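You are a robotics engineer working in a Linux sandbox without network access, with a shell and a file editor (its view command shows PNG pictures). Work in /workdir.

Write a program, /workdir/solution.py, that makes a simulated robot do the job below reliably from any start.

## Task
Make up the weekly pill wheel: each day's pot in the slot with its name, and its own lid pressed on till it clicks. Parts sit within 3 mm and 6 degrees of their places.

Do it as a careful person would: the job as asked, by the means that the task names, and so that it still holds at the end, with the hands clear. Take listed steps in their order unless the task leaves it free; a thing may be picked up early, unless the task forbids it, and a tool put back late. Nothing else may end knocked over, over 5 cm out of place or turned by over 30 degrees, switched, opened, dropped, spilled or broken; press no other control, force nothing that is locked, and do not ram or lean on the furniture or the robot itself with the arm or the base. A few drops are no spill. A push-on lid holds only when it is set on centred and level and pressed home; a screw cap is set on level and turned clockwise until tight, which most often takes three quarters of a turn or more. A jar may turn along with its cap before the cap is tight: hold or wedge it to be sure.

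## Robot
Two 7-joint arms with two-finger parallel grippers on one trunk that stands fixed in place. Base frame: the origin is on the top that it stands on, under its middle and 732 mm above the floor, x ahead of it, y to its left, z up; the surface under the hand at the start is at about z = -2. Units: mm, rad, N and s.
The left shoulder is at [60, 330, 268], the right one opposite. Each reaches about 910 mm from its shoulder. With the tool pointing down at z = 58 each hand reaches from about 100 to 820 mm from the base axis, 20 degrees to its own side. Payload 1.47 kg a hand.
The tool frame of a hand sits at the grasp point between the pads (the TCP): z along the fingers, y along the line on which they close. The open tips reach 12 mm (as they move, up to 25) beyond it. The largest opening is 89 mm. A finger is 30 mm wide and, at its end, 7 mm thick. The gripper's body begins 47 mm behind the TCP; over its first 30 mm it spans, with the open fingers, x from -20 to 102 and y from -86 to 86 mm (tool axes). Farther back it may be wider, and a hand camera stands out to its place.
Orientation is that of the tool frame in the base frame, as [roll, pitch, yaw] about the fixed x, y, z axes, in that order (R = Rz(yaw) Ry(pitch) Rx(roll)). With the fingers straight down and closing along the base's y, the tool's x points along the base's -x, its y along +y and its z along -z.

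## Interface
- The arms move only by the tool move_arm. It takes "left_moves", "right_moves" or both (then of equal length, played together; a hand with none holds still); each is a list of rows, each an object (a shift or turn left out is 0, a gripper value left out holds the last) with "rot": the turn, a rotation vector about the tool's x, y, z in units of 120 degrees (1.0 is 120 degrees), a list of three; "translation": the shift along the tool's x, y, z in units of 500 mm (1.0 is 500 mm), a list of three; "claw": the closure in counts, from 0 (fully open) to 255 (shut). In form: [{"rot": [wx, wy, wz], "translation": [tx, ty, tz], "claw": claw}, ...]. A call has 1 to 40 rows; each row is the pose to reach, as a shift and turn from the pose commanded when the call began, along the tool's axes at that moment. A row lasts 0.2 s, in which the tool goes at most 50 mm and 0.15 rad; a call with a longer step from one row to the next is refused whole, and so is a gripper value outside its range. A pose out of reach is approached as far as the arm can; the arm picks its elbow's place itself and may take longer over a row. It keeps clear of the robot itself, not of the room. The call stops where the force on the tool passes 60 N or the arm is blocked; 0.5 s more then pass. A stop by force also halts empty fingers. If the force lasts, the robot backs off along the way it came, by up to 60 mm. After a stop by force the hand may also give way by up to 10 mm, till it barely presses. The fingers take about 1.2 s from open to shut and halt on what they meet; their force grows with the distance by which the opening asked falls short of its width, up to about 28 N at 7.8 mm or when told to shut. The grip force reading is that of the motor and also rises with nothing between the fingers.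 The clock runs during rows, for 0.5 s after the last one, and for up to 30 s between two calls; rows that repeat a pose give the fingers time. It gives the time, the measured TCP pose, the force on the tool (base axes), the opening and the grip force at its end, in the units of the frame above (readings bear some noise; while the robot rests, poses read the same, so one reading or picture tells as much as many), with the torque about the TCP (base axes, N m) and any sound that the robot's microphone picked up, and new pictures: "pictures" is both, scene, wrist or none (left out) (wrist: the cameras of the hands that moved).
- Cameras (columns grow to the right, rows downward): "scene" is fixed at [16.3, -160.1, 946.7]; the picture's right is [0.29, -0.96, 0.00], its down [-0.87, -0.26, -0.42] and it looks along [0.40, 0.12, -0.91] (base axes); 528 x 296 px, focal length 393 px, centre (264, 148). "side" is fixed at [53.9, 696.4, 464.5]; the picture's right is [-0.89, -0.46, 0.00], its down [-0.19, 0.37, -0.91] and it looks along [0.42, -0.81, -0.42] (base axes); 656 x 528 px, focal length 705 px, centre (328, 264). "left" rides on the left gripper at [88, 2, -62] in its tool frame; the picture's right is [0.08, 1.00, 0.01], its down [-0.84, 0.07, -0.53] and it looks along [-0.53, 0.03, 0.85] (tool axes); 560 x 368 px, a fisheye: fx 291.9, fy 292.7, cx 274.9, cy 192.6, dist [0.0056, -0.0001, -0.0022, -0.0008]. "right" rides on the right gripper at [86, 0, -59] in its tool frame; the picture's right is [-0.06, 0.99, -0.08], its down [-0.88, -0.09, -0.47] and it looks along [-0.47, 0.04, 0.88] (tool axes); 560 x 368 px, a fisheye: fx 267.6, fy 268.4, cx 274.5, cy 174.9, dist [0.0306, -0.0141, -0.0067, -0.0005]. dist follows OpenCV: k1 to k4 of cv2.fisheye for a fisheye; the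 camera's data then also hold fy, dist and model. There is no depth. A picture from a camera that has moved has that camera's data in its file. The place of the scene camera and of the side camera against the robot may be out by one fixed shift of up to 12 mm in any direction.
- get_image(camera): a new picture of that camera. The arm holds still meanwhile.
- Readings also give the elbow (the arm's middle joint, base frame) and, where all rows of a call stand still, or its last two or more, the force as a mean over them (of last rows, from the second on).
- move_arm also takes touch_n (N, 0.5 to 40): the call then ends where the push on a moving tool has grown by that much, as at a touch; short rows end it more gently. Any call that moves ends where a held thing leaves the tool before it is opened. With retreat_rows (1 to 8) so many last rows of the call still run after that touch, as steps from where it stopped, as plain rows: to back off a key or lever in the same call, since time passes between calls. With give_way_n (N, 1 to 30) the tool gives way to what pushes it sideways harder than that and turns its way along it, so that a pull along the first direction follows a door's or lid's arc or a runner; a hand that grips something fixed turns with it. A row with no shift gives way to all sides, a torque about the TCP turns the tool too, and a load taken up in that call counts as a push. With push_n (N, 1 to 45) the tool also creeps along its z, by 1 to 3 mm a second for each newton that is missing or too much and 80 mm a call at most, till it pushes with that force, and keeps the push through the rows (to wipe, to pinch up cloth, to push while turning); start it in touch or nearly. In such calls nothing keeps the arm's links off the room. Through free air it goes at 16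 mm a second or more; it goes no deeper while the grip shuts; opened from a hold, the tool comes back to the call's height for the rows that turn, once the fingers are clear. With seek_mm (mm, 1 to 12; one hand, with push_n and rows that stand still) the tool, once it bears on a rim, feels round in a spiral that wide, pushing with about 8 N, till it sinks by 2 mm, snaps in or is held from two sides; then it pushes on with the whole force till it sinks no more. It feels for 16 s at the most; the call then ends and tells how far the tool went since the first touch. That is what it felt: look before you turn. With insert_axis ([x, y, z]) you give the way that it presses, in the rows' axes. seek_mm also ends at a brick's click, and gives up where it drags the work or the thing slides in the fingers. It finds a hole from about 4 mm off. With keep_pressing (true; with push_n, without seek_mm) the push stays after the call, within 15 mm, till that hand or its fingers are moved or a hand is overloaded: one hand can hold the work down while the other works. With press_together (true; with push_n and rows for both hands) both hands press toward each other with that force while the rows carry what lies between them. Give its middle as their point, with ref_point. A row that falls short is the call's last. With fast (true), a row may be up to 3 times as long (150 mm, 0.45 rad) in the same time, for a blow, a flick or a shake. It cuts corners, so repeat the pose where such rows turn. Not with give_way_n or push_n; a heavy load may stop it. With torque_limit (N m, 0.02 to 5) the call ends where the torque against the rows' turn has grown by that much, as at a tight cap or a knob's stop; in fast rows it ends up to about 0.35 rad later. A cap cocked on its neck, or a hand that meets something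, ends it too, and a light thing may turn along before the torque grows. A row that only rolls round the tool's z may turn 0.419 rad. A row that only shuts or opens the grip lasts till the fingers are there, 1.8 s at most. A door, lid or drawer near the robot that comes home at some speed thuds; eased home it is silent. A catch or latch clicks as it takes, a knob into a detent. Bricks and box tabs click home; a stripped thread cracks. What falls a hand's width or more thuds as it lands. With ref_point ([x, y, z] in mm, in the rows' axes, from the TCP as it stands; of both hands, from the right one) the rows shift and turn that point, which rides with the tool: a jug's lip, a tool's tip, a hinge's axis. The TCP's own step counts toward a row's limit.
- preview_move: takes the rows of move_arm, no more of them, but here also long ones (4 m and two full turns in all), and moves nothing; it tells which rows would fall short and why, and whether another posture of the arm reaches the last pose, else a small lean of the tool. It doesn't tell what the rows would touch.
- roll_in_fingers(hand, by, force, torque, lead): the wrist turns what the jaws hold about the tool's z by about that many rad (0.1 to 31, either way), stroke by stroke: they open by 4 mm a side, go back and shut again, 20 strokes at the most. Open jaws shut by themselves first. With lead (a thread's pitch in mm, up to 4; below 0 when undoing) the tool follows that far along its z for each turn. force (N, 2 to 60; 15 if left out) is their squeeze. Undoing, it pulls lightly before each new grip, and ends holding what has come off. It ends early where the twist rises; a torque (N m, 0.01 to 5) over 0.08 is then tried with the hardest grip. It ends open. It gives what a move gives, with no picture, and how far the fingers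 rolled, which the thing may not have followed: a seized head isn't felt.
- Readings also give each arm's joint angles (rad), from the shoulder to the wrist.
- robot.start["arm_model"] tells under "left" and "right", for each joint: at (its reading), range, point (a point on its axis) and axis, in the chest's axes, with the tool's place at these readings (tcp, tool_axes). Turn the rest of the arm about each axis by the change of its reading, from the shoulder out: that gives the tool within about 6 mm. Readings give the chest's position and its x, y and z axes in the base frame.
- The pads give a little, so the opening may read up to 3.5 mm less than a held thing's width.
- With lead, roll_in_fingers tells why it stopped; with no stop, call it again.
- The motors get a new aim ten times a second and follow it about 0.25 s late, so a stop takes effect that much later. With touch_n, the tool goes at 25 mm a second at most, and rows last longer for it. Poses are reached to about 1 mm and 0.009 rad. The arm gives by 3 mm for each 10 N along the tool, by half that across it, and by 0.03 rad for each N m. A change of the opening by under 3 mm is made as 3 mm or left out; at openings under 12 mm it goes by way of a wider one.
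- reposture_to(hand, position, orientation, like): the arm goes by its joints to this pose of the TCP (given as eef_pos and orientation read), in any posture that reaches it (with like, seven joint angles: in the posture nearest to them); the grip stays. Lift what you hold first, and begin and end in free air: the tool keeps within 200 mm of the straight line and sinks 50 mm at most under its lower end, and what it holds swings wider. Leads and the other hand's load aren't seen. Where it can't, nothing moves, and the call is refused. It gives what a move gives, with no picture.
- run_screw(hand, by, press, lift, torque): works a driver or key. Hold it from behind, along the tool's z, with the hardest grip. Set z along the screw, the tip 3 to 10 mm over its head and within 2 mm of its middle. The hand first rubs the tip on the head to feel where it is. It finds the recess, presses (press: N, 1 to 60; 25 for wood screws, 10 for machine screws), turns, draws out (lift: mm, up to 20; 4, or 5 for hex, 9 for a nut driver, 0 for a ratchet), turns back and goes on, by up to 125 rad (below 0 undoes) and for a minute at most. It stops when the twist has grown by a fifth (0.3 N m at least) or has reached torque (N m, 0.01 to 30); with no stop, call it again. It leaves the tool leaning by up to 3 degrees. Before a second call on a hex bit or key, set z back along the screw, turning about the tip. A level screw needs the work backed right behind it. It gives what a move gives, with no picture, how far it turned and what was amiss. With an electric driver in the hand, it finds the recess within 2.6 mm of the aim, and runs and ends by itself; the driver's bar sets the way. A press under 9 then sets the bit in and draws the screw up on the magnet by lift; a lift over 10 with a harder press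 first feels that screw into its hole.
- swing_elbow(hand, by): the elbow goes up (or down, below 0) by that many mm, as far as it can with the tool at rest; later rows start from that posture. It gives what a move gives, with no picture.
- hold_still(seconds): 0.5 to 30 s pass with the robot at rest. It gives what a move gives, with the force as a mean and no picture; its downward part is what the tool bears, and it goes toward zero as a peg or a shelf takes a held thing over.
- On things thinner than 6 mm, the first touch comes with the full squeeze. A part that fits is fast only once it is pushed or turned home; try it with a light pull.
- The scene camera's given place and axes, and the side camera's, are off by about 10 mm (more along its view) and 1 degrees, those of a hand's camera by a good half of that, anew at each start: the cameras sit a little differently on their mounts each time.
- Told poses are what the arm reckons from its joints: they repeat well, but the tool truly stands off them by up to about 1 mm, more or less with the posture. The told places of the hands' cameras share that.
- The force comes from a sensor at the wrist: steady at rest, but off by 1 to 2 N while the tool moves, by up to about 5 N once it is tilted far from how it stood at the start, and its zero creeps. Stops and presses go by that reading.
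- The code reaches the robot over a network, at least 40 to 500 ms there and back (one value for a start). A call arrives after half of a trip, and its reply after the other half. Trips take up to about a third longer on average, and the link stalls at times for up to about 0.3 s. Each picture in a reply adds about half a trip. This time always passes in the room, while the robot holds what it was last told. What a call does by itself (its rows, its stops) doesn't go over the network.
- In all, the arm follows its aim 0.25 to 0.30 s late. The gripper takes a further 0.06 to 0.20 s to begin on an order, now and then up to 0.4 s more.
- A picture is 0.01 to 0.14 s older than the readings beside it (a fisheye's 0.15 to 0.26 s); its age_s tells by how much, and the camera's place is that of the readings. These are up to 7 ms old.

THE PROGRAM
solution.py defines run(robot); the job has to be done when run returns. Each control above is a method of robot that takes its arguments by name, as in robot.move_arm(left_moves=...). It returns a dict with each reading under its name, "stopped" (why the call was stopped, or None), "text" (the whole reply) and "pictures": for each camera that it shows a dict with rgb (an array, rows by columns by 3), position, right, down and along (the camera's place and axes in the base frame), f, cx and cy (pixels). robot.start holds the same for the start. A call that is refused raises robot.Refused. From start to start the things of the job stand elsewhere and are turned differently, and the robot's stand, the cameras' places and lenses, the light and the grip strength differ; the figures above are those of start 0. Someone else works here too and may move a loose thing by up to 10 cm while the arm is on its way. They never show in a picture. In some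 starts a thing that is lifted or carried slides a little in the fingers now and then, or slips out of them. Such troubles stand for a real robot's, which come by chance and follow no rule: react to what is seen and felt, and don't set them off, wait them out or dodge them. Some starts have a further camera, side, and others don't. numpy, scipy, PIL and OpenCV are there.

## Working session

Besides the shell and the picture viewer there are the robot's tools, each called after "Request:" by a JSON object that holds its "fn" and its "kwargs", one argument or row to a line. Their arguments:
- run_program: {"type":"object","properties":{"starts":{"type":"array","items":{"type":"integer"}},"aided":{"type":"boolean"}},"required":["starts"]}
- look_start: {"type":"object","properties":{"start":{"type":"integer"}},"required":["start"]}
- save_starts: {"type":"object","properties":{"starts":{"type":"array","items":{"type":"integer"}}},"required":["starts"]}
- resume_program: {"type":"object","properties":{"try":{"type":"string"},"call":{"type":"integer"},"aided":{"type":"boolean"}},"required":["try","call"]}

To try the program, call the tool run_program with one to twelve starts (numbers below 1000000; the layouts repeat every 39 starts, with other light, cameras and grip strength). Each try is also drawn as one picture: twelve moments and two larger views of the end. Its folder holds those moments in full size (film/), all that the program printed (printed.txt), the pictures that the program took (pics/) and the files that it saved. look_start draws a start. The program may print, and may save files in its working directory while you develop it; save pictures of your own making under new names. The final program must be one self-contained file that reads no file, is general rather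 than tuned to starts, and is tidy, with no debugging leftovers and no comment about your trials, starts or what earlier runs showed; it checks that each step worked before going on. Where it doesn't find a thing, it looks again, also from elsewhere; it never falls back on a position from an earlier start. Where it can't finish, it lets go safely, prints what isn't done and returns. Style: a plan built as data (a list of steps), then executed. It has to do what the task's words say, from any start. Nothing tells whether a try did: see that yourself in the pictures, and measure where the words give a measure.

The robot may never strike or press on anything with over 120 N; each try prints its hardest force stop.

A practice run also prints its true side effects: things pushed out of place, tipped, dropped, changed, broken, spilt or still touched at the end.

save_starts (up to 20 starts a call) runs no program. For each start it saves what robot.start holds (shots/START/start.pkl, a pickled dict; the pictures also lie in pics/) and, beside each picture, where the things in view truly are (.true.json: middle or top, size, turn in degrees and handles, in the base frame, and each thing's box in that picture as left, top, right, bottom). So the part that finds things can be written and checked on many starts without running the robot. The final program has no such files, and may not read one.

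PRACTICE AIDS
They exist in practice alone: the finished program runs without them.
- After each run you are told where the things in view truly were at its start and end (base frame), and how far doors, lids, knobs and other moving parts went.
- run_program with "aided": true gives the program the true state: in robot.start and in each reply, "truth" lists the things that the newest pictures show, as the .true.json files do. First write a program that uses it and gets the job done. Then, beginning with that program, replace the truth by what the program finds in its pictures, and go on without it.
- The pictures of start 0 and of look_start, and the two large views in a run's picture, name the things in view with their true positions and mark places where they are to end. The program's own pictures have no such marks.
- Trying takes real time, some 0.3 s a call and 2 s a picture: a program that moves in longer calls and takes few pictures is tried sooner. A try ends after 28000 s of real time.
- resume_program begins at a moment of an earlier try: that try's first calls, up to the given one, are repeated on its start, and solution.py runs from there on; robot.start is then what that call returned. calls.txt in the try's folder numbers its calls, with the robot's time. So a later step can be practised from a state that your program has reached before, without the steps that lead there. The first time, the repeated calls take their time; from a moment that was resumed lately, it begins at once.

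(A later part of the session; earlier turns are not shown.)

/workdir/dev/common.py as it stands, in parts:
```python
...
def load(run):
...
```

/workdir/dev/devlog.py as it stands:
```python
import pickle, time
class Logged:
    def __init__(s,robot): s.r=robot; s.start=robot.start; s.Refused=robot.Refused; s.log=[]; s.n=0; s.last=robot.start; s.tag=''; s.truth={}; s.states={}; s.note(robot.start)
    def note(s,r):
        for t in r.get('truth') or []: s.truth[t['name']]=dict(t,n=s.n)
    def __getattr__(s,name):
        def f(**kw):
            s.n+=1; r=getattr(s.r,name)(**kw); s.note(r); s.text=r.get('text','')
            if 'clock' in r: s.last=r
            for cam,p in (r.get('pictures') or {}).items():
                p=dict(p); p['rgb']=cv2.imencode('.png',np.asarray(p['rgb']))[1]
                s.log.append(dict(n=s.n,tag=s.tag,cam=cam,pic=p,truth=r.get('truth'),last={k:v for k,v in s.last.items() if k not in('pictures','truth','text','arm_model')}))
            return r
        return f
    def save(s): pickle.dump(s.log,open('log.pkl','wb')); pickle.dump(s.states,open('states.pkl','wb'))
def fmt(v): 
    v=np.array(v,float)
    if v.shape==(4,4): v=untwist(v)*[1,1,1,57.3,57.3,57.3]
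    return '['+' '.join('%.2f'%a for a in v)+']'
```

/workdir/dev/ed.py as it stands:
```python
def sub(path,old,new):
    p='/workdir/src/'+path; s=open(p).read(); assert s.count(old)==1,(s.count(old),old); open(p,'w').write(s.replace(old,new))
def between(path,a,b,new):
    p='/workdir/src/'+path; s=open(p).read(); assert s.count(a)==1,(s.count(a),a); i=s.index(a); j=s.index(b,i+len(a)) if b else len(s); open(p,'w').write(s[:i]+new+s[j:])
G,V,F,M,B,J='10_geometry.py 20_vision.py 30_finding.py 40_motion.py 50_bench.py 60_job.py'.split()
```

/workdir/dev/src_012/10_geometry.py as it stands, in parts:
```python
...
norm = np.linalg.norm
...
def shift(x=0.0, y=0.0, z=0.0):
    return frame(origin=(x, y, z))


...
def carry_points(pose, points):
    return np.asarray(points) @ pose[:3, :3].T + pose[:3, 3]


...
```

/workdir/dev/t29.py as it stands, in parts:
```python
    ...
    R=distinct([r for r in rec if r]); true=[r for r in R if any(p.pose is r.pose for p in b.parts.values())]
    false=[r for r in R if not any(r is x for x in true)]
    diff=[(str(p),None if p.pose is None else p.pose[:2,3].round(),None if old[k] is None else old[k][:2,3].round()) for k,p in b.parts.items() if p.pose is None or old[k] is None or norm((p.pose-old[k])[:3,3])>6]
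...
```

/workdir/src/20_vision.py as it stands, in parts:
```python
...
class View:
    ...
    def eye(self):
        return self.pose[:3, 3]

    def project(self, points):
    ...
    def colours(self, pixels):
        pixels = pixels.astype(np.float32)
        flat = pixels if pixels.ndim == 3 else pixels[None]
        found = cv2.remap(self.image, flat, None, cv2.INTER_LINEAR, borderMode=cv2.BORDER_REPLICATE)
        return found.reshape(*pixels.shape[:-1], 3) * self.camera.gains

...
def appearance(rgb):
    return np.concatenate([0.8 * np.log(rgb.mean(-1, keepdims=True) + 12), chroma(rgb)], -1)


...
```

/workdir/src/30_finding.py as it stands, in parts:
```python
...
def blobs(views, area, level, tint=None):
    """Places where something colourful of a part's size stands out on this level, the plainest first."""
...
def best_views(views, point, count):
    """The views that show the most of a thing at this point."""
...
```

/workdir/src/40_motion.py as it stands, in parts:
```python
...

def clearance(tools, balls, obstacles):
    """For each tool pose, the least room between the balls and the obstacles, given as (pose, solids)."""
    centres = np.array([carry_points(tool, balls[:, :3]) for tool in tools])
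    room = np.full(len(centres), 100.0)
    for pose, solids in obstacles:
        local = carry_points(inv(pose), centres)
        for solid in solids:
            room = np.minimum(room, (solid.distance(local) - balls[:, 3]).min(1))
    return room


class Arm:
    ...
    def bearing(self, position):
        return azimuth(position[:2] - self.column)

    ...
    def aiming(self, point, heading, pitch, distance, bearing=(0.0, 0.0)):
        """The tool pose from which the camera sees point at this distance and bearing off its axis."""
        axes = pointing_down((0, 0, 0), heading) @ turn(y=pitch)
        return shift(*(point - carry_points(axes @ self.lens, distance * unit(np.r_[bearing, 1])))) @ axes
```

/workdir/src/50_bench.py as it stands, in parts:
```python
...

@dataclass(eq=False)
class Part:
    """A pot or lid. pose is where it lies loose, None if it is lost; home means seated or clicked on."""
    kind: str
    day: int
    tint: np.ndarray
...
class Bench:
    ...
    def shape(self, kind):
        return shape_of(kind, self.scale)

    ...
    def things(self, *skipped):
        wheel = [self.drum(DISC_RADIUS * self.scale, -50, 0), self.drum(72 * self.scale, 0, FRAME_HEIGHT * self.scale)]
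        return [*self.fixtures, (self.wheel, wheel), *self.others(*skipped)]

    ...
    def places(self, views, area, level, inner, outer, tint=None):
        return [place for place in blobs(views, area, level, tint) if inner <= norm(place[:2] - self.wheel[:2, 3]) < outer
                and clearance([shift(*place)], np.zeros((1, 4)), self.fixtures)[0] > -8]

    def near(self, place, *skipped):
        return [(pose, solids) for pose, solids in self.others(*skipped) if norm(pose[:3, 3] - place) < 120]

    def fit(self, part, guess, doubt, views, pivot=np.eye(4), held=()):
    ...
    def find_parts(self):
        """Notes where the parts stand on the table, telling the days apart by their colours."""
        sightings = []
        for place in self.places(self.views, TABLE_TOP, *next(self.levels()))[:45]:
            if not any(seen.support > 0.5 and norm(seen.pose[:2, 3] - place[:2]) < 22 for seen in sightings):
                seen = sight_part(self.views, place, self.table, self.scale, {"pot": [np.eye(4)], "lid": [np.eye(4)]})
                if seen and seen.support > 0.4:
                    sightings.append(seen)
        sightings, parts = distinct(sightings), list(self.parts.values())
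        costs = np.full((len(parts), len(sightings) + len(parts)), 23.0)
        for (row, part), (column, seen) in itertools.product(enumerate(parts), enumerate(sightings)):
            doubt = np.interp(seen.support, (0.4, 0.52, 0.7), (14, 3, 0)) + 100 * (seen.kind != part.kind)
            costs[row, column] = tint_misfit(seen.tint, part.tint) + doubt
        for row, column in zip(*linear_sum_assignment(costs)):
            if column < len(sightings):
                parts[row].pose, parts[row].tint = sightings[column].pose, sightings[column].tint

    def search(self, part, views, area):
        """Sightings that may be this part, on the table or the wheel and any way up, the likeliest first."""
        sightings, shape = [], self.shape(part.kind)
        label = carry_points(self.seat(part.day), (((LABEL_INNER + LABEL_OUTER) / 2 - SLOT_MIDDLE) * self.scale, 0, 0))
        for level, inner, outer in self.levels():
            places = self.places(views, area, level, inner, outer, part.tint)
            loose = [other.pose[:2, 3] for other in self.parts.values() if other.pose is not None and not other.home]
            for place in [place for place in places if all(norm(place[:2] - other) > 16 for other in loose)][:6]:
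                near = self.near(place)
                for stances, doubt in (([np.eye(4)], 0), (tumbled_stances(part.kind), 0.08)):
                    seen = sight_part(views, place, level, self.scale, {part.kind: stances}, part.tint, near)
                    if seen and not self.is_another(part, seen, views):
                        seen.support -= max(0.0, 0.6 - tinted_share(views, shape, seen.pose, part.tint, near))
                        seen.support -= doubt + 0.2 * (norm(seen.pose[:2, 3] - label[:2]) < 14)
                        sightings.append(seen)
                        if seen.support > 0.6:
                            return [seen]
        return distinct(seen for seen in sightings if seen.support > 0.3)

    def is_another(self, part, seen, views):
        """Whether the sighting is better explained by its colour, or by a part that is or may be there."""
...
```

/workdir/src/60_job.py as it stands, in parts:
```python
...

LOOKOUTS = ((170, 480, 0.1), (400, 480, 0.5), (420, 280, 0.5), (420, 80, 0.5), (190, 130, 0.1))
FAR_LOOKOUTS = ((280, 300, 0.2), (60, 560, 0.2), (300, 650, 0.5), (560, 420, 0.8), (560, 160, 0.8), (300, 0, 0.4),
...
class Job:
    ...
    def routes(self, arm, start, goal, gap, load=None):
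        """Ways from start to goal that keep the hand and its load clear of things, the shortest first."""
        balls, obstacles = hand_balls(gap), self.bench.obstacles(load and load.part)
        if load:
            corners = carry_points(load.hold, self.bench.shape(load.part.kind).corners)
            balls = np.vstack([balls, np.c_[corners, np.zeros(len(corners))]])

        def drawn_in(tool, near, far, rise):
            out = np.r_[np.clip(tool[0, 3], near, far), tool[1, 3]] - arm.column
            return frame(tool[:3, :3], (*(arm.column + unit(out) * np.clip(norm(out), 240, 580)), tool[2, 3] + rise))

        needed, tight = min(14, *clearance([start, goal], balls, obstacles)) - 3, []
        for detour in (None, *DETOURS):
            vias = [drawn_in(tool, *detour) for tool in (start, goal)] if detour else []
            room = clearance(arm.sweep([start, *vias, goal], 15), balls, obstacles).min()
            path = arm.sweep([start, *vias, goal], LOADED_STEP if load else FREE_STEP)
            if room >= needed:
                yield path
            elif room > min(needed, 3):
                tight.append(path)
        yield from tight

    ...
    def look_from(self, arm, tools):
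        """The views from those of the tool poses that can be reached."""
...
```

```bash
cd /workdir && grep -A6 "find the pots" runs/019_start141/trace.txt runs/018_start102/trace.txt runs/012_start95/trace.txt -h | cut -c1-330; cd dev; cat > e11.py <<'E'
from ed import *
sub(B,'''        return [place for place in blobs(views, area, level, tint) if inner <= norm(place[:2] - self.wheel[:2, 3]) < outer
                and clearance([shift(*place)], np.zeros((1, 4)), self.fixtures)[0] > -8]
''','''        return [place for place in blobs(views, area, level, tint)
                if inner <= norm(place[:2] - self.wheel[:2, 3]) < outer and self.has_room(shift(*place), np.zeros((1, 3)))]

    def has_room(self, pose, corners):
        return clearance([pose], as_balls(corners), self.fixtures)[0] > -8
''')
sub(B,'''                if seen and seen.support > 0.4:''','''                if seen and seen.support > 0.4 and self.has_room(seen.pose, self.shape(seen.kind).corners):''')
sub(B,'''                    if seen and not self.is_another(part, seen, views):''','''                    if seen and self.has_room(seen.pose, shape.corners) and not self.is_another(part, seen, views):''')
sub(M,'''def clearance(''','''def as_balls(points):
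    return np.c_[points, np.zeros(len(points))]


def clearance(''')
sub(J,'''            corners = carry_points(load.hold, self.bench.shape(load.part.kind).corners)
            balls = np.vstack([balls, np.c_[corners, np.zeros(len(corners))]])
''','''            balls = np.vstack([balls, as_balls(carry_points(load.hold, self.bench.shape(load.part.kind).corners))])
''')
E
python3 e11.py; sed -i 's/    false=\[r for r in R if not any(r is x for x in true)\]/    false=[r for r in R if not any(r is x for x in true) and b.has_room(r.pose,b.shape(r.kind).corners)]; print([(r.kind,r.pose[:2,3].round().tolist()) for r in true[-2:]],min(clearance([r.pose],as_balls(b.shape(r.kind).corners),b.fixtures)[0] for r in true).round())/' t29.py; (OMP_NUM_THREADS=1 python3 t29.py 018_start102 019_start119 018_start107 > o1.txt 2>&1 &  OMP_NUM_THREADS=1 python3 t29.py 012_start95 019_start141 019_start115 > o2.txt 2>&1; wait); cat o1.txt o2.txt | cut -c1-160
```

```text
81 115 ===== find the pots and lids real 244
83 130  twisted left [ 1.8  0.8 -2.8  2.3  0.2  1.6 -0.5]
84 134  posture left True [-0.8 -0.7 -0.   2.3 -0.   1.5 -0.2]
86 136  move l 1  [0.13 0.33 -0.10] F [0.20 0.20 0.00] gap 0.0   
86 136  found Mopot 570 294 31 13 | Tupot 343 162 35 1 | Wepot 618 180 30 0 | Thpot 378 279 35 1 | Frpot 216 264 30 0 | Sapot 425 130 36 0 | Supot 292 -175 36 1 | Molid 407 -341 10 2 | Tulid 169 -240 9 19 | Welid 202 -103 9 27 | Thlid 422 -202 11 1 | Frlid 279 145 10 1 | Salid 200 -312 11 0 | Sulid 357 -188 11 1
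86 136 ===== seat the Monday pot real 323
87 136  grasp left ('wall', 0, 0, 0) True [570.11 294.25 31.41] tilt 13
--
76 99 ===== find the pots and lids real 267
78 113  twisted left [ 1.8  0.8 -2.8  2.3  0.2  1.6 -0.5]
79 118  posture left True [-0.8 -0.7 -0.   2.3 -0.   1.5 -0.2]
81 119  move l 1  [-0.39 -0.14 0.20] F [-0.20 -0.30 0.10] gap 0.0   
81 119  found Mopot 569 294 33 12 | Tupot 342 163 37 0 | Wepot 620 179 29 0 | Thpot 377 279 36 1 | Frpot 216 265 31 1 | Sapot 427 130 36 0 | Supot 291 -175 37 1 | Molid 406 -341 11 1 | Tulid 171 -239 9 20 | Welid 201 -102 9 26 | Thlid 421 -201 11 2 | Frlid 279 146 11 3 | Salid 199 -311 10 2 | Sulid 357 -188 11 1
81 119 ===== seat the Monday pot real 341
82 119  grasp left ('wall', 0, 0, 0) True [568.93 294.10 32.63] tilt 12
--
75 124 ===== find the pots and lids real 275
75 124  found Mopot 276 -258 28 1 | Tupot 237 219 29 1 | Wepot 495 189 27 3 | Thpot 288 348 29 1 | Frpot 335 208 28 1 | Sapot 292 -128 28 1 | Supot 371 -134 28 1 | Molid 194 -276 5 5 | Tulid 407 -320 2 18 | Welid 186 -155 3 19 | Thlid 407 170 4 1 | Frlid 352 317 4 2 | Salid 420 293 4 3 | Sulid None
75 124  search the Sunday lid 22 [('280 -304 2 15', 0.47)]
80 162  move r 6  [-0.02 -0.60 0.48] F [-0.30 0.00 -0.50] gap 0.0   LOW ELBOW
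81 162  search the Sunday lid 2 [('279 -305 2 17', 0.5)]
81 162 ===== seat the Monday pot real 363
82 167  move r 3  [-0.33 -0.59 0.06] F [-0.60 0.20 -0.10] gap 0.0   LOW ELBOW
[('lid', [171.0, -239.0]), ('lid', [357.0, -188.0])] 11.0
018_start102 17s 14 true 0.47 0.40 tint 0.7 false ['0.40 [158. 378.] 12', '0.37 [23. 86.] 12'] [('the Monday pot', array([569., 294.]), None), ('the Tuesday pot
[('lid', [205.0, -394.0]), ('lid', [343.0, -247.0])] 41.0
019_start119 17s 14 true 0.57 0.48 tint 1.3 false [] [('the Monday lid', array([ 314., -360.]), array([763., 108.]))]
[('lid', [470.0, -188.0]), ('lid', [364.0, -143.0])] 26.0
018_start107 16s 14 true 0.54 0.54 tint 2.9 false ['0.46 [164. 354.] 6'] []
[('lid', [407.0, 170.0]), ('lid', [420.0, 293.0])] 46.0
012_start95 18s 13 true 0.50 0.46 tint 2.3 false [] [('the Monday pot', array([ 276., -258.]), None), ('the Tuesday pot', array([237., 219.]), None), ('the Wedn
[('lid', [422.0, -202.0]), ('lid', [357.0, -188.0])] 27.0
019_start141 17s 14 true 0.53 0.53 tint 1.4 false ['0.40 [157. 378.] 1', '0.37 [20. 85.] 1'] [('the Monday pot', array([570., 294.]), None), ('the Tuesday pot',
[('pot', [503.0, 286.0]), ('lid', [323.0, 126.0])] 28.0
019_start115 17s 14 true 0.57 0.51 tint 1.3 false [] []
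```

```bash
cd /workdir && grep -c "LOW ELBOW" runs/01[89]_*/trace.txt | grep -v ':0'; cat build.sh dbuild.sh; ./build.sh src/*.py; awk 'length>120{print FILENAME": "FNR": "length}' src/*.py | wc -l;  awk 'length>120{print FILENAME":"FNR": "$0}' src/*.py; python3 - <<'E'
import ast,re,collections
s=open('/workdir/solution.py').read(); t=ast.parse(s)
c=collections.Counter(re.findall(r'[A-Za-z_]\w*',s))
names=set()
for n in ast.walk(t):
    if isinstance(n,(ast.FunctionDef,ast.ClassDef)): names.add(n.name)
    if isinstance(n,ast.Name) and isinstance(n.ctx,ast.Store): names.add(n.id)
    if isinstance(n,ast.alias): names.add(n.asname or n.name)
print([n for n in names if c[n]<2])
E
```

```text
runs/018_start112/trace.txt:25
#!/bin/bash
cat "$@" > solution.py; python3 -m py_compile solution.py
#!/bin/bash
./build.sh src/*.py dev/devlog.py dev/trace.py "$@"
9
src/20_vision.py:131:     expected = np.where(outline[:, None], 1.3 * (foreign[:, 6:] - foreign[:, :-6]), np.einsum("nkc,nc->nk", change, inside))
src/50_bench.py:89:                 if inner <= norm(place[:2] - self.wheel[:2, 3]) < outer and self.has_room(shift(*place), np.zeros((1, 3)))]
src/50_bench.py:179:                 looks = [appearance(view.colours(view.project(spot + patch))) for view in best_views(self.views, spot, 3)]
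src/60_job.py:6: CALIBRATION_LOOKS = ((-1, 0, 300, 0.3), (-1, 0.55, 170, 0), (-1, 0, 165, 0), (1, 0, 165, 0), (1, 0.55, 170, 0), (1, 0, 300, 0.3))
src/60_job.py:7: DETOURS = ((-200, 900, 20), (220, 400, 20), (250, 320, 20), (-200, 900, 70), (220, 400, 70), (260, 260, 70), (240, 400, 200))
src/60_job.py:156:         return self.look_from(arm, [arm.aiming(np.array([x, y * arm.side, 0]), 0, pitch, 310) for x, y, pitch in lookouts])
src/60_job.py:160:         return sorted((arm for arm in self.arms if arm.calibrated), key=lambda arm: abs(norm(point[:2] - arm.column) - 380))
src/60_job.py:169:                     tool = arm.aiming(point, arm.bearing(point) + 0.4 * side, pitch + more, distance, (0.3 * side, -0.1))
src/60_job.py:272:         if not 170 < radius < 700 or roll > 3.0 or any(norm(knuckles - a.column, axis=1).min() < 104 for a in self.arms):
['__str__']
```

```bash
cd /workdir/dev && cat > e12.py <<'E'
from ed import *
sub(V,'''    expected = np.where(outline[:, None], 1.3 * (foreign[:, 6:] - foreign[:, :-6]), np.einsum("nkc,nc->nk", change, inside))
''','''    expected = np.where(outline[:, None], 1.3 * (foreign[:, 6:] - foreign[:, :-6]),
                        np.einsum("nkc,nc->nk", change, inside))
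''')
sub(B,'''                if inner <= norm(place[:2] - self.wheel[:2, 3]) < outer and self.has_room(shift(*place), np.zeros((1, 3)))]

    def has_room(self, pose, corners):
''','''                if inner <= norm(place[:2] - self.wheel[:2, 3]) < outer and self.has_room(np.eye(4), [place])]

    def has_room(self, pose, corners):
        """Whether a thing with these corners can lie at this pose, for all the fixed things."""
''')
sub(B,'''                looks = [appearance(view.colours(view.project(spot + patch))) for view in best_views(self.views, spot, 3)]
''','''                views = best_views(self.views, spot, 3)
                looks = [appearance(view.colours(view.project(spot + patch))) for view in views]
''')
between(J,"LOOKOUTS = ((170","\n\n\n@dataclass(eq=False)\nclass Grasp",'''# Points of the table that a hand looks at, as (x, y toward its own side, pitch of the tool).
LOOKOUTS = ((170, 480, 0.1), (400, 480, 0.5), (420, 280, 0.5), (420, 80, 0.5), (190, 130, 0.1))
FAR_LOOKOUTS = ((280, 300, 0.2), (60, 560, 0.2), (300, 650, 0.5), (560, 420, 0.8), (560, 160, 0.8), (300, 0, 0.4),
                (400, -220, 0.5), (200, -130, 0.3))
# Looks at the wheel, as (side, pitch, distance, bearing off the camera's axis).
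CALIBRATION_LOOKS = ((-1, 0, 300, 0.3), (-1, 0.55, 170, 0), (-1, 0, 165, 0),
                     (1, 0, 165, 0), (1, 0.55, 170, 0), (1, 0, 300, 0.3))
# Ways round things, as (least x, greatest x, rise).
DETOURS = ((-200, 900, 20), (220, 400, 20), (250, 320, 20),
           (-200, 900, 70), (220, 400, 70), (260, 260, 70), (240, 400, 200))
RESTS = ((250, 520, 340), (360, 330, 400), (420, 400, 450), (310, 300, 450), (430, 300, 370))
NUDGES = ((0, 0), (1.1, 0), (-1.1, 0), (0, 1.1), (0, -1.1))
STANDOFF, FREE_STEP, LOADED_STEP, ON_RIM = 80.0, 45.0, 30.0, 4.5''')
sub(J,'''        return self.look_from(arm, [arm.aiming(np.array([x, y * arm.side, 0]), 0, pitch, 310) for x, y, pitch in lookouts])
''','''        tools = [arm.aiming(np.array([x, y * arm.side, 0]), 0, pitch, 310) for x, y, pitch in lookouts]
        return self.look_from(arm, tools)
''')
sub(J,'''        return sorted((arm for arm in self.arms if arm.calibrated), key=lambda arm: abs(norm(point[:2] - arm.column) - 380))
''','''        arms = [arm for arm in self.arms if arm.calibrated]
        return sorted(arms, key=lambda arm: abs(norm(point[:2] - arm.column) - 380))
''')
sub(J,'''                    tool = arm.aiming(point, arm.bearing(point) + 0.4 * side, pitch + more, distance, (0.3 * side, -0.1))
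''','''                    heading = arm.bearing(point) + 0.4 * side
                    tool = arm.aiming(point, heading, pitch + more, distance, (0.3 * side, -0.1))
''')
sub(J,'''        if not 170 < radius < 700 or roll > 3.0 or any(norm(knuckles - a.column, axis=1).min() < 104 for a in self.arms):
''','''        cramped = any(norm(knuckles - either.column, axis=1).min() < 104 for either in self.arms)
        if cramped or roll > 3.0 or not 170 < radius < 700:
''')
E
python3 e12.py; cd ..; awk 'length>120{print FILENAME":"FNR}' src/*.py; grep "LOW ELBOW" runs/018_start112/trace.txt | cut -c1-80 | head -30;  ./dbuild.sh
```

```text
126 218  move l 5  [-0.19 0.62 -0.94] F [0.00 -0.20 0.10] gap 0.0   LOW ELBOW
202 331  move r 5  [0.53 -0.19 0.43] F [0.00 -0.20 0.40] gap 0.0   LOW ELBOW
242 397  move r 5  [1.08 -0.09 0.89] F [-0.20 0.00 0.60] gap 0.0   LOW ELBOW
283 470  move r 5  [0.54 -0.39 0.33] F [-0.60 0.00 0.70] gap 0.0   LOW ELBOW
565 979  move r 5  [0.01 0.81 0.58] F [-0.20 0.20 0.90] gap 0.0   LOW ELBOW
568 981  move r 4  [0.15 0.61 -0.06] F [-0.20 0.60 0.90] gap 0.0   LOW ELBOW
619 1060  move r 5  [1.06 -0.69 0.08] F [-0.10 0.50 0.50] gap 0.0   LOW ELBOW
673 1141  move r 5  [-0.01 -0.89 0.78] F [0.00 0.40 0.90] gap 0.0   LOW ELBOW
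773 1296  move l 13 {'touch_n': 4} [0.19 0.08 0.22] F [0.30 2.20 -0.40] gap 59.2
774 1299  move l 1  [0.75 -0.01 -1.30] F [-1.90 3.70 3.20] gap 51.9   LOW ELBOW
792 1338  move r 5  [-0.58 -0.89 0.42] F [0.20 0.30 1.10] gap 0.0   LOW ELBOW
795 1341  move r 4  [-1.10 -0.29 -0.29] F [0.70 0.40 1.00] gap 0.0   LOW ELBOW
840 1410  move r 5  [-0.08 -0.69 0.47] F [0.40 0.40 1.10] gap 0.0   LOW ELBOW
888 1482  move r 5  [0.05 0.01 0.18] F [0.40 0.30 1.00] gap 0.0   LOW ELBOW
950 1570  move r 5  [0.08 -0.09 -0.12] F [0.90 0.20 1.30] gap 0.0   LOW ELBOW
1004 1652  move r 5  [0.54 -0.69 0.33] F [0.70 0.20 1.20] gap 0.0   LOW ELBOW
1110 1810  move r 5  [-0.46 -0.59 0.23] F [0.60 0.10 1.50] gap 0.0   LOW ELBOW
1113 1813  move r 4  [-0.55 0.11 -0.67] F [0.40 0.60 1.20] gap 0.0   LOW ELBOW
1216 1967  move r 5  [-0.27 -0.49 -0.65] F [0.00 0.40 1.90] gap 0.0   LOW ELBOW
1219 1970  move r 4  [-0.12 -0.19 -1.24] F [0.00 0.30 1.60] gap 0.0   LOW ELBOW
1332 2137  move r 5  [0.26 -0.39 0.10] F [0.30 0.10 1.50] gap 0.0   LOW ELBOW
1335 2140  move r 4  [-0.00 -0.59 -0.83] F [0.60 0.40 1.40] gap 0.0   LOW ELBOW
1438 2294  move r 5  [0.57 -1.39 0.03] F [0.20 0.40 1.50] gap 0.0   LOW ELBOW
1441 2297  move r 4  [0.25 -0.29 -0.46] F [0.30 0.40 1.40] gap 0.0   LOW ELBOW
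1462 2331  move l 5  [-0.74 -0.28 -0.39] F [0.70 0.70 -0.50] gap 0.0   LOW ELBOW
```

Request:
{"fn": "run_program", "kwargs": {
  "starts": [158,162,125,126,127,128,129,130,131,132,133,134]
}}

```text
start 158: the program ran to its end; ended at 132 s after 78 calls; force stops 0; side effects: none; picture: runs/020_start158/film.png
truly, at the start (base frame, mm): pill wheel base middle [367.0, -89.0, 13.0], turned -25.0 degrees; monday pot middle [530.0, 240.0, 12.0], turned 147.0 degrees; tuesday pot middle [279.0, 93.0, 18.0], turned -38.0 degrees; wednesday pot middle [484.0, 177.0, 18.0], turned -99.0 degrees; thursday pot middle [252.0, -331.0, 18.0], turned 78.0 degrees; friday pot middle [253.0, 202.0, 17.0], turned -171.0 degrees; saturday pot middle [355.0, 86.0, 18.0], turned 5.0 degrees; sunday pot middle [359.0, 202.0, 18.0], turned -103.0 degrees; monday lid middle [313.0, -360.0, 13.0], turned -101.0 degrees; tuesday lid middle [205.0, -394.0, 8.0], turned -57.0 degrees; wednesday lid middle [259.0, -226.0, 13.0], turned -67.0 degrees; thursday lid middle [366.0, -420.0, 8.0], turned 29.0 degrees; friday lid middle [453.0, 45.0, 13.0], turned 44.0 degrees; saturday lid middle [155.0, -255.0, 11.0], turned -136.0 degrees; sunday lid middle [343.0, -248.0, 13.0], turned -94.0 degrees; pill wheel leaflet middle [619.0, -138.0, 121.0], turned -102.0 degrees
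truly, at the end (base frame, mm): pill wheel base middle [367.0, -89.0, 13.0], turned -25.0 degrees; monday pot middle [530.0, 240.0, 12.0], turned 147.0 degrees; tuesday pot middle [279.0, 93.0, 18.0], turned -38.0 degrees; wednesday pot middle [484.0, 177.0, 18.0], turned -99.0 degrees; thursday pot middle [252.0, -331.0, 18.0], turned 78.0 degrees; friday pot middle [253.0, 202.0, 17.0], turned -171.0 degrees; saturday pot middle [355.0, 86.0, 18.0], turned 5.0 degrees; sunday pot middle [359.0, 202.0, 18.0], turned -103.0 degrees; monday lid middle [313.0, -360.0, 13.0], turned -101.0 degrees; tuesday lid middle [205.0, -394.0, 8.0], turned -57.0 degrees; wednesday lid middle [259.0, -226.0, 13.0], turned -67.0 degrees; thursday lid middle [366.0, -420.0, 8.0], turned 29.0 degrees; friday lid middle [453.0, 45.0, 13.0], turned 44.0 degrees; saturday lid middle [155.0, -255.0, 11.0], turned -136.0 degrees; sunday lid middle [343.0, -248.0, 13.0], turned -94.0 degrees; white pot board middle [381.0, 150.0, 0.0], turned -101.0 degrees
78 Traceback (most recent call last):
  File "solution.py", line 1737, in run
    try: (resume if 'resume' in globals() else _run)(robot)
         ~~~~~~~~~~~~~~~~~~~~~~~~~~~~~~~~~~~~~~~~~~~^^^^^^^
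  File "solution.py", line 1667, in run
    undone = job.work_through(PLAN)
  File "solution.py", line 1628, in work_through
    if step.needs in undone or not self.attempt(step):
                                   ~~~~~~~~~~~~^^^^^^
  File "solution.py", line 1702, in g
    r=f(*a,**k)
  File "solution.py", line 1618, in attempt
    step.action(self, *step.details)
    ~~~~~~~~~~~^^^^^^^^^^^^^^^^^^^^^
  File "solution.py", line 1565, in seat_pot
    self.take(pot)
    ~~~~~~~~~^^^^^
  File "solution.py", line 1545, in take
    if self.load is None and self.pick_up(part, regrasp_cost):
                             ~~~~~~~~~~~~^^^^^^^^^^^^^^^^^^^^
  File "solution.py", line 1389, in pick_up
    arm, grasp, path, direct = self.choose_grasp(part, regrasp_cost)
                               ~~~~~~~~~~~~~~~~~^^^^^^^^^^^^^^^^^^^^
  File "solution.py", line 1702, in g
    r=f(*a,**k)
  File "solution.py", line 1366, in choose_grasp
    if None not in legs and arm.reaches(*legs, gap=grasp.gap):
                            ~~~~~~~~~~~^^^^^^^^^^^^^^^^^^^^^^
  File "solution.py", line 1703, in g
    if after: after(r,*a,**k)
              ~~~~~^^^^^^^^^^
TypeError: run.<locals>.<lambda>() got an unexpected keyword argument 'gap'

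start 162: the program ran to its end; ended at 128 s after 78 calls; force stops 0; side effects: none; picture: runs/020_start162/film.png
truly, at the start (base frame, mm): pill wheel base middle [210.0, 86.0, 17.0], turned 155.0 degrees; monday pot middle [329.0, 397.0, 22.0], turned 81.0 degrees; tuesday pot middle [195.0, 253.0, 22.0], turned -78.0 degrees; wednesday pot middle [409.0, 354.0, 22.0], turned -87.0 degrees; thursday pot middle [259.0, 257.0, 22.0], turned 89.0 degrees; friday pot middle [178.0, 335.0, 22.0], turned -106.0 degrees; saturday pot middle [339.0, 254.0, 22.0], turned -91.0 degrees; sunday pot middle [243.0, 363.0, 22.0], turned -105.0 degrees; monday lid middle [451.0, -170.0, 17.0], turned 27.0 degrees; tuesday lid middle [416.0, -57.0, 17.0], turned 45.0 degrees; wednesday lid middle [199.0, -98.0, 17.0], turned -92.0 degrees; thursday lid middle [240.0, -228.0, 17.0], turned 23.0 degrees; friday lid middle [342.0, -268.0, 13.0], turned 105.0 degrees; saturday lid middle [179.0, -195.0, 17.0], turned 89.0 degrees; sunday lid middle [350.0, -61.0, 17.0], turned -95.0 degrees; pill wheel leaflet middle [574.0, 87.0, 138.0], turned -90.0 degrees
truly, at the end (base frame, mm): pill wheel base middle [210.0, 86.0, 17.0], turned 155.0 degrees; monday pot middle [329.0, 397.0, 22.0], turned 81.0 degrees; tuesday pot middle [195.0, 253.0, 22.0], turned -78.0 degrees; wednesday pot middle [409.0, 354.0, 22.0], turned -87.0 degrees; thursday pot middle [259.0, 257.0, 22.0], turned 89.0 degrees; friday pot middle [178.0, 335.0, 22.0], turned -106.0 degrees; saturday pot middle [339.0, 254.0, 22.0], turned -91.0 degrees; sunday pot middle [243.0, 363.0, 22.0], turned -105.0 degrees; monday lid middle [451.0, -170.0, 17.0], turned 27.0 degrees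; tuesday lid middle [416.0, -57.0, 17.0], turned 45.0 degrees; wednesday lid middle [199.0, -98.0, 17.0], turned -92.0 degrees; thursday lid middle [240.0, -228.0, 17.0], turned 23.0 degrees; friday lid middle [342.0, -268.0, 13.0], turned 105.0 degrees; saturday lid middle [179.0, -195.0, 17.0], turned 89.0 degrees; sunday lid middle [350.0, -61.0, 17.0], turned -95.0 degrees; nose piece middle [250.0, -527.0, 25.0], turned -110.0 degrees
78 Traceback (most recent call last):
  File "solution.py", line 1737, in run
    try: (resume if 'resume' in globals() else _run)(robot)
         ~~~~~~~~~~~~~~~~~~~~~~~~~~~~~~~~~~~~~~~~~~~^^^^^^^
  File "solution.py", line 1667, in run
    undone = job.work_through(PLAN)
  File "solution.py", line 1628, in work_through
    if step.needs in undone or not self.attempt(step):
                                   ~~~~~~~~~~~~^^^^^^
  File "solution.py", line 1702, in g
    r=f(*a,**k)
  File "solution.py", line 1618, in attempt
    step.action(self, *step.details)
    ~~~~~~~~~~~^^^^^^^^^^^^^^^^^^^^^
  File "solution.py", line 1565, in seat_pot
    self.take(pot)
    ~~~~~~~~~^^^^^
  File "solution.py", line 1545, in take
    if self.load is None and self.pick_up(part, regrasp_cost):
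                             ~~~~~~~~~~~~^^^^^^^^^^^^^^^^^^^^
  File "solution.py", line 1389, in pick_up
    arm, grasp, path, direct = self.choose_grasp(part, regrasp_cost)
                               ~~~~~~~~~~~~~~~~~^^^^^^^^^^^^^^^^^^^^
  File "solution.py", line 1702, in g
    r=f(*a,**k)
  File "solution.py", line 1366, in choose_grasp
    if None not in legs and arm.reaches(*legs, gap=grasp.gap):
                            ~~~~~~~~~~~^^^^^^^^^^^^^^^^^^^^^^
  File "solution.py", line 1703, in g
    if after: after(r,*a,**k)
              ~~~~~^^^^^^^^^^
TypeError: run.<locals>.<lambda>() got an unexpected keyword argument 'gap'

start 125: the program ran to its end; ended at 141 s after 82 calls; force stops 0; side effects: none; picture: runs/020_start125/film.png
truly, at the start (base frame, mm): pill wheel base middle [382.0, 112.0, 9.0], turned -108.0 degrees; monday pot middle [520.0, 192.0, 10.0], turned 172.0 degrees; tuesday pot middle [257.0, 286.0, 11.0], turned -105.0 degrees; wednesday pot middle [391.0, -217.0, 13.0], turned 33.0 degrees; thursday pot middle [463.0, -43.0, 13.0], turned 102.0 degrees; friday pot middle [187.0, 360.0, 8.0], turned -7.0 degrees; saturday pot middle [433.0, 255.0, 13.0], turned 39.0 degrees; sunday pot middle [452.0, 439.0, 11.0], turned -61.0 degrees; monday lid middle [358.0, 399.0, 9.0], turned 173.0 degrees; tuesday lid middle [300.0, -205.0, 9.0], turned -28.0 degrees; wednesday lid middle [457.0, -208.0, 9.0], turned 142.0 degrees; thursday lid middle [519.0, 389.0, 9.0], turned 82.0 degrees; friday lid middle [218.0, -217.0, 8.0], turned 41.0 degrees; saturday lid middle [234.0, -74.0, 9.0], turned 85.0 degrees; sunday lid middle [404.0, -87.0, 9.0], turned 180.0 degrees; carrying handle middle [405.0, -416.0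, 22.0], turned -94.0 degrees
truly, at the end (base frame, mm): pill wheel base middle [382.0, 112.0, 9.0], turned -108.0 degrees; monday pot middle [520.0, 192.0, 10.0], turned 172.0 degrees; tuesday pot middle [257.0, 286.0, 11.0], turned -105.0 degrees; wednesday pot middle [391.0, -217.0, 13.0], turned 33.0 degrees; thursday pot middle [463.0, -43.0, 13.0], turned 102.0 degrees; friday pot middle [187.0, 360.0, 8.0], turned -7.0 degrees; saturday pot middle [433.0, 255.0, 13.0], turned 39.0 degrees; sunday pot middle [452.0, 439.0, 11.0], turned -61.0 degrees; monday lid middle [358.0, 399.0, 9.0], turned 173.0 degrees; tuesday lid middle [300.0, -205.0, 9.0], turned -28.0 degrees; wednesday lid middle [457.0, -208.0, 9.0], turned 142.0 degrees; thursday lid middle [519.0, 389.0, 9.0], turned 82.0 degrees; friday lid middle [218.0, -217.0, 8.0], turned 41.0 degrees; saturday lid middle [234.0, -74.0, 9.0], turned 85.0 degrees; sunday lid middle [404.0, -87.0, 9.0], turned 180.0 degrees; nose piece middle [265.0, -471.0, 19.0], turned -94.0 degrees
82 Traceback (most recent call last):
  File "solution.py", line 1737, in run
    try: (resume if 'resume' in globals() else _run)(robot)
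         ~~~~~~~~~~~~~~~~~~~~~~~~~~~~~~~~~~~~~~~~~~~^^^^^^^
  File "solution.py", line 1667, in run
    undone = job.work_through(PLAN)
  File "solution.py", line 1628, in work_through
    if step.needs in undone or not self.attempt(step):
                                   ~~~~~~~~~~~~^^^^^^
  File "solution.py", line 1702, in g
    r=f(*a,**k)
  File "solution.py", line 1618, in attempt
    step.action(self, *step.details)
    ~~~~~~~~~~~^^^^^^^^^^^^^^^^^^^^^
  File "solution.py", line 1565, in seat_pot
    self.take(pot)
    ~~~~~~~~~^^^^^
  File "solution.py", line 1545, in take
    if self.load is None and self.pick_up(part, regrasp_cost):
                             ~~~~~~~~~~~~^^^^^^^^^^^^^^^^^^^^
  File "solution.py", line 1389, in pick_up
    arm, grasp, path, direct = self.choose_grasp(part, regrasp_cost)
                               ~~~~~~~~~~~~~~~~~^^^^^^^^^^^^^^^^^^^^
  File "solution.py", line 1702, in g
    r=f(*a,**k)
  File "solution.py", line 1366, in choose_grasp
    if None not in legs and arm.reaches(*legs, gap=grasp.gap):
                            ~~~~~~~~~~~^^^^^^^^^^^^^^^^^^^^^^
  File "solution.py", line 1703, in g
    if after: after(r,*a,**k)
              ~~~~~^^^^^^^^^^
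TypeError: run.<locals>.<lambda>() got an unexpected keyword argument 'gap'

start 126: the program ran to its end; ended at 139 s after 81 calls; force stops 0; side effects: none; picture: runs/020_start126/film.png
truly, at the start (base frame, mm): pill wheel base middle [328.0, -150.0, 11.0], turned -103.0 degrees; monday pot middle [470.0, -5.0, 16.0], turned 86.0 degrees; tuesday pot middle [248.0, 53.0, 16.0], turned -90.0 degrees; wednesday pot middle [453.0, 166.0, 14.0], turned 88.0 degrees; thursday pot middle [303.0, 17.0, 16.0], turned 98.0 degrees; friday pot middle [223.0, 143.0, 14.0], turned 149.0 degrees; saturday pot middle [377.0, 32.0, 16.0], turned -98.0 degrees; sunday pot middle [519.0, 152.0, 10.0], turned 152.0 degrees; monday lid middle [274.0, -442.0, 11.0], turned -19.0 degrees; tuesday lid middle [366.0, -458.0, 11.0], turned -69.0 degrees; wednesday lid middle [262.0, -290.0, 11.0], turned -148.0 degrees; thursday lid middle [383.0, -314.0, 11.0], turned 82.0 degrees; friday lid middle [205.0, -409.0, 11.0], turned -118.0 degrees; saturday lid middle [101.0, -435.0, 7.0], turned 64.0 degrees; sunday lid middle [336.0, -293.0, 11.0], turned 52.0 degrees; pill wheel leaflet middle [577.0, -179.0, 131.0], turned -101.0 degrees
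truly, at the end (base frame, mm): pill wheel base middle [328.0, -150.0, 11.0], turned -103.0 degrees; monday pot middle [470.0, -5.0, 16.0], turned 86.0 degrees; tuesday pot middle [248.0, 53.0, 16.0], turned -90.0 degrees; wednesday pot middle [453.0, 166.0, 14.0], turned 88.0 degrees; thursday pot middle [303.0, 17.0, 16.0], turned 98.0 degrees; friday pot middle [223.0, 143.0, 14.0], turned 149.0 degrees; saturday pot middle [377.0, 32.0, 16.0], turned -98.0 degrees; sunday pot middle [519.0, 152.0, 10.0], turned 152.0 degrees; monday lid middle [274.0, -442.0, 11.0], turned -19.0 degrees; tuesday lid middle [366.0, -458.0, 11.0], turned -69.0 degrees; wednesday lid middle [262.0, -290.0, 11.0], turned -148.0 degrees; thursday lid middle [383.0, -314.0, 11.0], turned 82.0 degrees; friday lid middle [205.0, -409.0, 11.0], turned -118.0 degrees; saturday lid middle [101.0, -435.0, 7.0], turned 64.0 degrees; sunday lid middle [336.0, -293.0, 11.0], turned 52.0 degrees; saline vial middle [214.0, -591.0, 31.0], turned -95.0 degrees
81 Traceback (most recent call last):
  File "solution.py", line 1737, in run
    try: (resume if 'resume' in globals() else _run)(robot)
         ~~~~~~~~~~~~~~~~~~~~~~~~~~~~~~~~~~~~~~~~~~~^^^^^^^
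  File "solution.py", line 1667, in run
    undone = job.work_through(PLAN)
  File "solution.py", line 1628, in work_through
    if step.needs in undone or not self.attempt(step):
                                   ~~~~~~~~~~~~^^^^^^
  File "solution.py", line 1702, in g
    r=f(*a,**k)
  File "solution.py", line 1618, in attempt
    step.action(self, *step.details)
    ~~~~~~~~~~~^^^^^^^^^^^^^^^^^^^^^
  File "solution.py", line 1565, in seat_pot
    self.take(pot)
    ~~~~~~~~~^^^^^
  File "solution.py", line 1545, in take
    if self.load is None and self.pick_up(part, regrasp_cost):
                             ~~~~~~~~~~~~^^^^^^^^^^^^^^^^^^^^
  File "solution.py", line 1389, in pick_up
    arm, grasp, path, direct = self.choose_grasp(part, regrasp_cost)
                               ~~~~~~~~~~~~~~~~~^^^^^^^^^^^^^^^^^^^^
  File "solution.py", line 1702, in g
    r=f(*a,**k)
  File "solution.py", line 1366, in choose_grasp
    if None not in legs and arm.reaches(*legs, gap=grasp.gap):
                            ~~~~~~~~~~~^^^^^^^^^^^^^^^^^^^^^^
  File "solution.py", line 1703, in g
    if after: after(r,*a,**k)
              ~~~~~^^^^^^^^^^
TypeError: run.<locals>.<lambda>() got an unexpected keyword argument 'gap'

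start 127: the program ran to its end; ended at 164 s after 78 calls; force stops 0; side effects: none; picture: runs/020_start127/film.png
truly, at the start (base frame, mm): pill wheel base middle [359.0, 82.0, 15.0], turned -106.0 degrees; monday pot middle [488.0, 405.0, 17.0], turned -82.0 degrees; tuesday pot middle [574.0, 351.0, 20.0], turned -158.0 degrees; wednesday pot middle [380.0, 235.0, 20.0], turned -15.0 degrees; thursday pot middle [517.0, 202.0, 20.0], turned -176.0 degrees; friday pot middle [288.0, 357.0, 20.0], turned 99.0 degrees; saturday pot middle [454.0, 203.0, 20.0], turned 0.0 degrees; sunday pot middle [396.0, 372.0, 20.0], turned 88.0 degrees; monday lid middle [388.0, -245.0, 15.0], turned 19.0 degrees; tuesday lid middle [264.0, -247.0, 9.0], turned -158.0 degrees; wednesday lid middle [227.0, -39.0, 15.0], turned 136.0 degrees; thursday lid middle [420.0, -115.0, 15.0], turned -112.0 degrees; friday lid middle [144.0, -168.0, 12.0], turned 93.0 degrees; saturday lid middle [198.0, -154.0, 15.0], turned -105.0 degrees; sunday lid middle [353.0, -98.0, 15.0], turned -97.0 degrees; grey lid board middle [309.0, -134.0, 1.0], turned -104.0 degrees
truly, at the end (base frame, mm): pill wheel base middle [359.0, 82.0, 15.0], turned -106.0 degrees; monday pot middle [488.0, 405.0, 17.0], turned -82.0 degrees; tuesday pot middle [574.0, 351.0, 20.0], turned -158.0 degrees; wednesday pot middle [380.0, 235.0, 20.0], turned -15.0 degrees; thursday pot middle [517.0, 202.0, 20.0], turned -176.0 degrees; friday pot middle [288.0, 357.0, 20.0], turned 99.0 degrees; saturday pot middle [454.0, 203.0, 20.0], turned 0.0 degrees; sunday pot middle [396.0, 372.0, 20.0], turned 88.0 degrees; monday lid middle [388.0, -245.0, 15.0], turned 19.0 degrees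; tuesday lid middle [264.0, -247.0, 9.0], turned -158.0 degrees; wednesday lid middle [227.0, -39.0, 15.0], turned 136.0 degrees; thursday lid middle [420.0, -115.0, 15.0], turned -112.0 degrees; friday lid middle [144.0, -168.0, 12.0], turned 93.0 degrees; saturday lid middle [198.0, -154.0, 15.0], turned -105.0 degrees; sunday lid middle [353.0, -98.0, 15.0], turned -97.0 degrees; saline vial middle [299.0, -484.0, 34.0], turned -93.0 degrees
78 Traceback (most recent call last):
  File "solution.py", line 1737, in run
    try: (resume if 'resume' in globals() else _run)(robot)
         ~~~~~~~~~~~~~~~~~~~~~~~~~~~~~~~~~~~~~~~~~~~^^^^^^^
  File "solution.py", line 1667, in run
    undone = job.work_through(PLAN)
  File "solution.py", line 1628, in work_through
    if step.needs in undone or not self.attempt(step):
                                   ~~~~~~~~~~~~^^^^^^
  File "solution.py", line 1702, in g
    r=f(*a,**k)
  File "solution.py", line 1618, in attempt
    step.action(self, *step.details)
    ~~~~~~~~~~~^^^^^^^^^^^^^^^^^^^^^
  File "solution.py", line 1565, in seat_pot
    self.take(pot)
    ~~~~~~~~~^^^^^
  File "solution.py", line 1545, in take
    if self.load is None and self.pick_up(part, regrasp_cost):
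                             ~~~~~~~~~~~~^^^^^^^^^^^^^^^^^^^^
  File "solution.py", line 1389, in pick_up
    arm, grasp, path, direct = self.choose_grasp(part, regrasp_cost)
                               ~~~~~~~~~~~~~~~~~^^^^^^^^^^^^^^^^^^^^
  File "solution.py", line 1702, in g
    r=f(*a,**k)
  File "solution.py", line 1366, in choose_grasp
    if None not in legs and arm.reaches(*legs, gap=grasp.gap):
                            ~~~~~~~~~~~^^^^^^^^^^^^^^^^^^^^^^
  File "solution.py", line 1703, in g
    if after: after(r,*a,**k)
              ~~~~~^^^^^^^^^^
TypeError: run.<locals>.<lambda>() got an unexpected keyword argument 'gap'

start 128: the program ran to its end; ended at 134 s after 78 calls; force stops 0; side effects: none; picture: runs/020_start128/film.png
truly, at the start (base frame, mm): pill wheel base middle [382.0, 79.0, 15.0], turned -113.0 degrees; monday pot middle [510.0, 381.0, 20.0], turned 59.0 degrees; tuesday pot middle [308.0, 272.0, 20.0], turned -91.0 degrees; wednesday pot middle [540.0, 329.0, 20.0], turned -99.0 degrees; thursday pot middle [386.0, -70.0, 20.0], turned 36.0 degrees; friday pot middle [256.0, 389.0, 14.0], turned -163.0 degrees; saturday pot middle [436.0, 389.0, 20.0], turned 135.0 degrees; sunday pot middle [276.0, -215.0, 20.0], turned -45.0 degrees; monday lid middle [162.0, -223.0, 12.0], turned -129.0 degrees; tuesday lid middle [529.0, 193.0, 15.0], turned -81.0 degrees; wednesday lid middle [210.0, -47.0, 15.0], turned 152.0 degrees; thursday lid middle [440.0, -192.0, 15.0], turned 84.0 degrees; friday lid middle [376.0, 254.0, 15.0], turned 83.0 degrees; saturday lid middle [372.0, -195.0, 15.0], turned -159.0 degrees; sunday lid middle [186.0, -144.0, 15.0], turned -34.0 degrees; pill wheel leaflet middle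 [633.0, -29.0, 122.0], turned -102.0 degrees
truly, at the end (base frame, mm): pill wheel base middle [382.0, 79.0, 15.0], turned -113.0 degrees; monday pot middle [510.0, 381.0, 20.0], turned 59.0 degrees; tuesday pot middle [308.0, 272.0, 20.0], turned -91.0 degrees; wednesday pot middle [540.0, 329.0, 20.0], turned -99.0 degrees; thursday pot middle [386.0, -70.0, 20.0], turned 36.0 degrees; friday pot middle [256.0, 389.0, 14.0], turned -163.0 degrees; saturday pot middle [436.0, 389.0, 20.0], turned 135.0 degrees; sunday pot middle [276.0, -215.0, 20.0], turned -45.0 degrees; monday lid middle [162.0, -223.0, 12.0], turned -129.0 degrees; tuesday lid middle [529.0, 193.0, 15.0], turned -81.0 degrees; wednesday lid middle [210.0, -47.0, 15.0], turned 152.0 degrees; thursday lid middle [440.0, -192.0, 15.0], turned 84.0 degrees; friday lid middle [376.0, 254.0, 15.0], turned 83.0 degrees; saturday lid middle [372.0, -195.0, 15.0], turned -159.0 degrees; sunday lid middle [186.0, -144.0, 15.0], turned -34.0 degrees; saline vial middle [266.0, -488.0, 33.0], turned -123.0 degrees
78 Traceback (most recent call last):
  File "solution.py", line 1737, in run
    try: (resume if 'resume' in globals() else _run)(robot)
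         ~~~~~~~~~~~~~~~~~~~~~~~~~~~~~~~~~~~~~~~~~~~^^^^^^^
  File "solution.py", line 1667, in run
    undone = job.work_through(PLAN)
  File "solution.py", line 1628, in work_through
    if step.needs in undone or not self.attempt(step):
                                   ~~~~~~~~~~~~^^^^^^
  File "solution.py", line 1702, in g
    r=f(*a,**k)
  File "solution.py", line 1618, in attempt
    step.action(self, *step.details)
    ~~~~~~~~~~~^^^^^^^^^^^^^^^^^^^^^
  File "solution.py", line 1565, in seat_pot
    self.take(pot)
    ~~~~~~~~~^^^^^
  File "solution.py", line 1545, in take
    if self.load is None and self.pick_up(part, regrasp_cost):
                             ~~~~~~~~~~~~^^^^^^^^^^^^^^^^^^^^
  File "solution.py", line 1389, in pick_up
    arm, grasp, path, direct = self.choose_grasp(part, regrasp_cost)
                               ~~~~~~~~~~~~~~~~~^^^^^^^^^^^^^^^^^^^^
  File "solution.py", line 1702, in g
    r=f(*a,**k)
  File "solution.py", line 1366, in choose_grasp
    if None not in legs and arm.reaches(*legs, gap=grasp.gap):
                            ~~~~~~~~~~~^^^^^^^^^^^^^^^^^^^^^^
  File "solution.py", line 1703, in g
    if after: after(r,*a,**k)
              ~~~~~^^^^^^^^^^
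TypeError: run.<locals>.<lambda>() got an unexpected keyword argument 'gap'

start 129: the program ran to its end; ended at 146 s after 78 calls; force stops 0; side effects: none; picture: runs/020_start129/film.png
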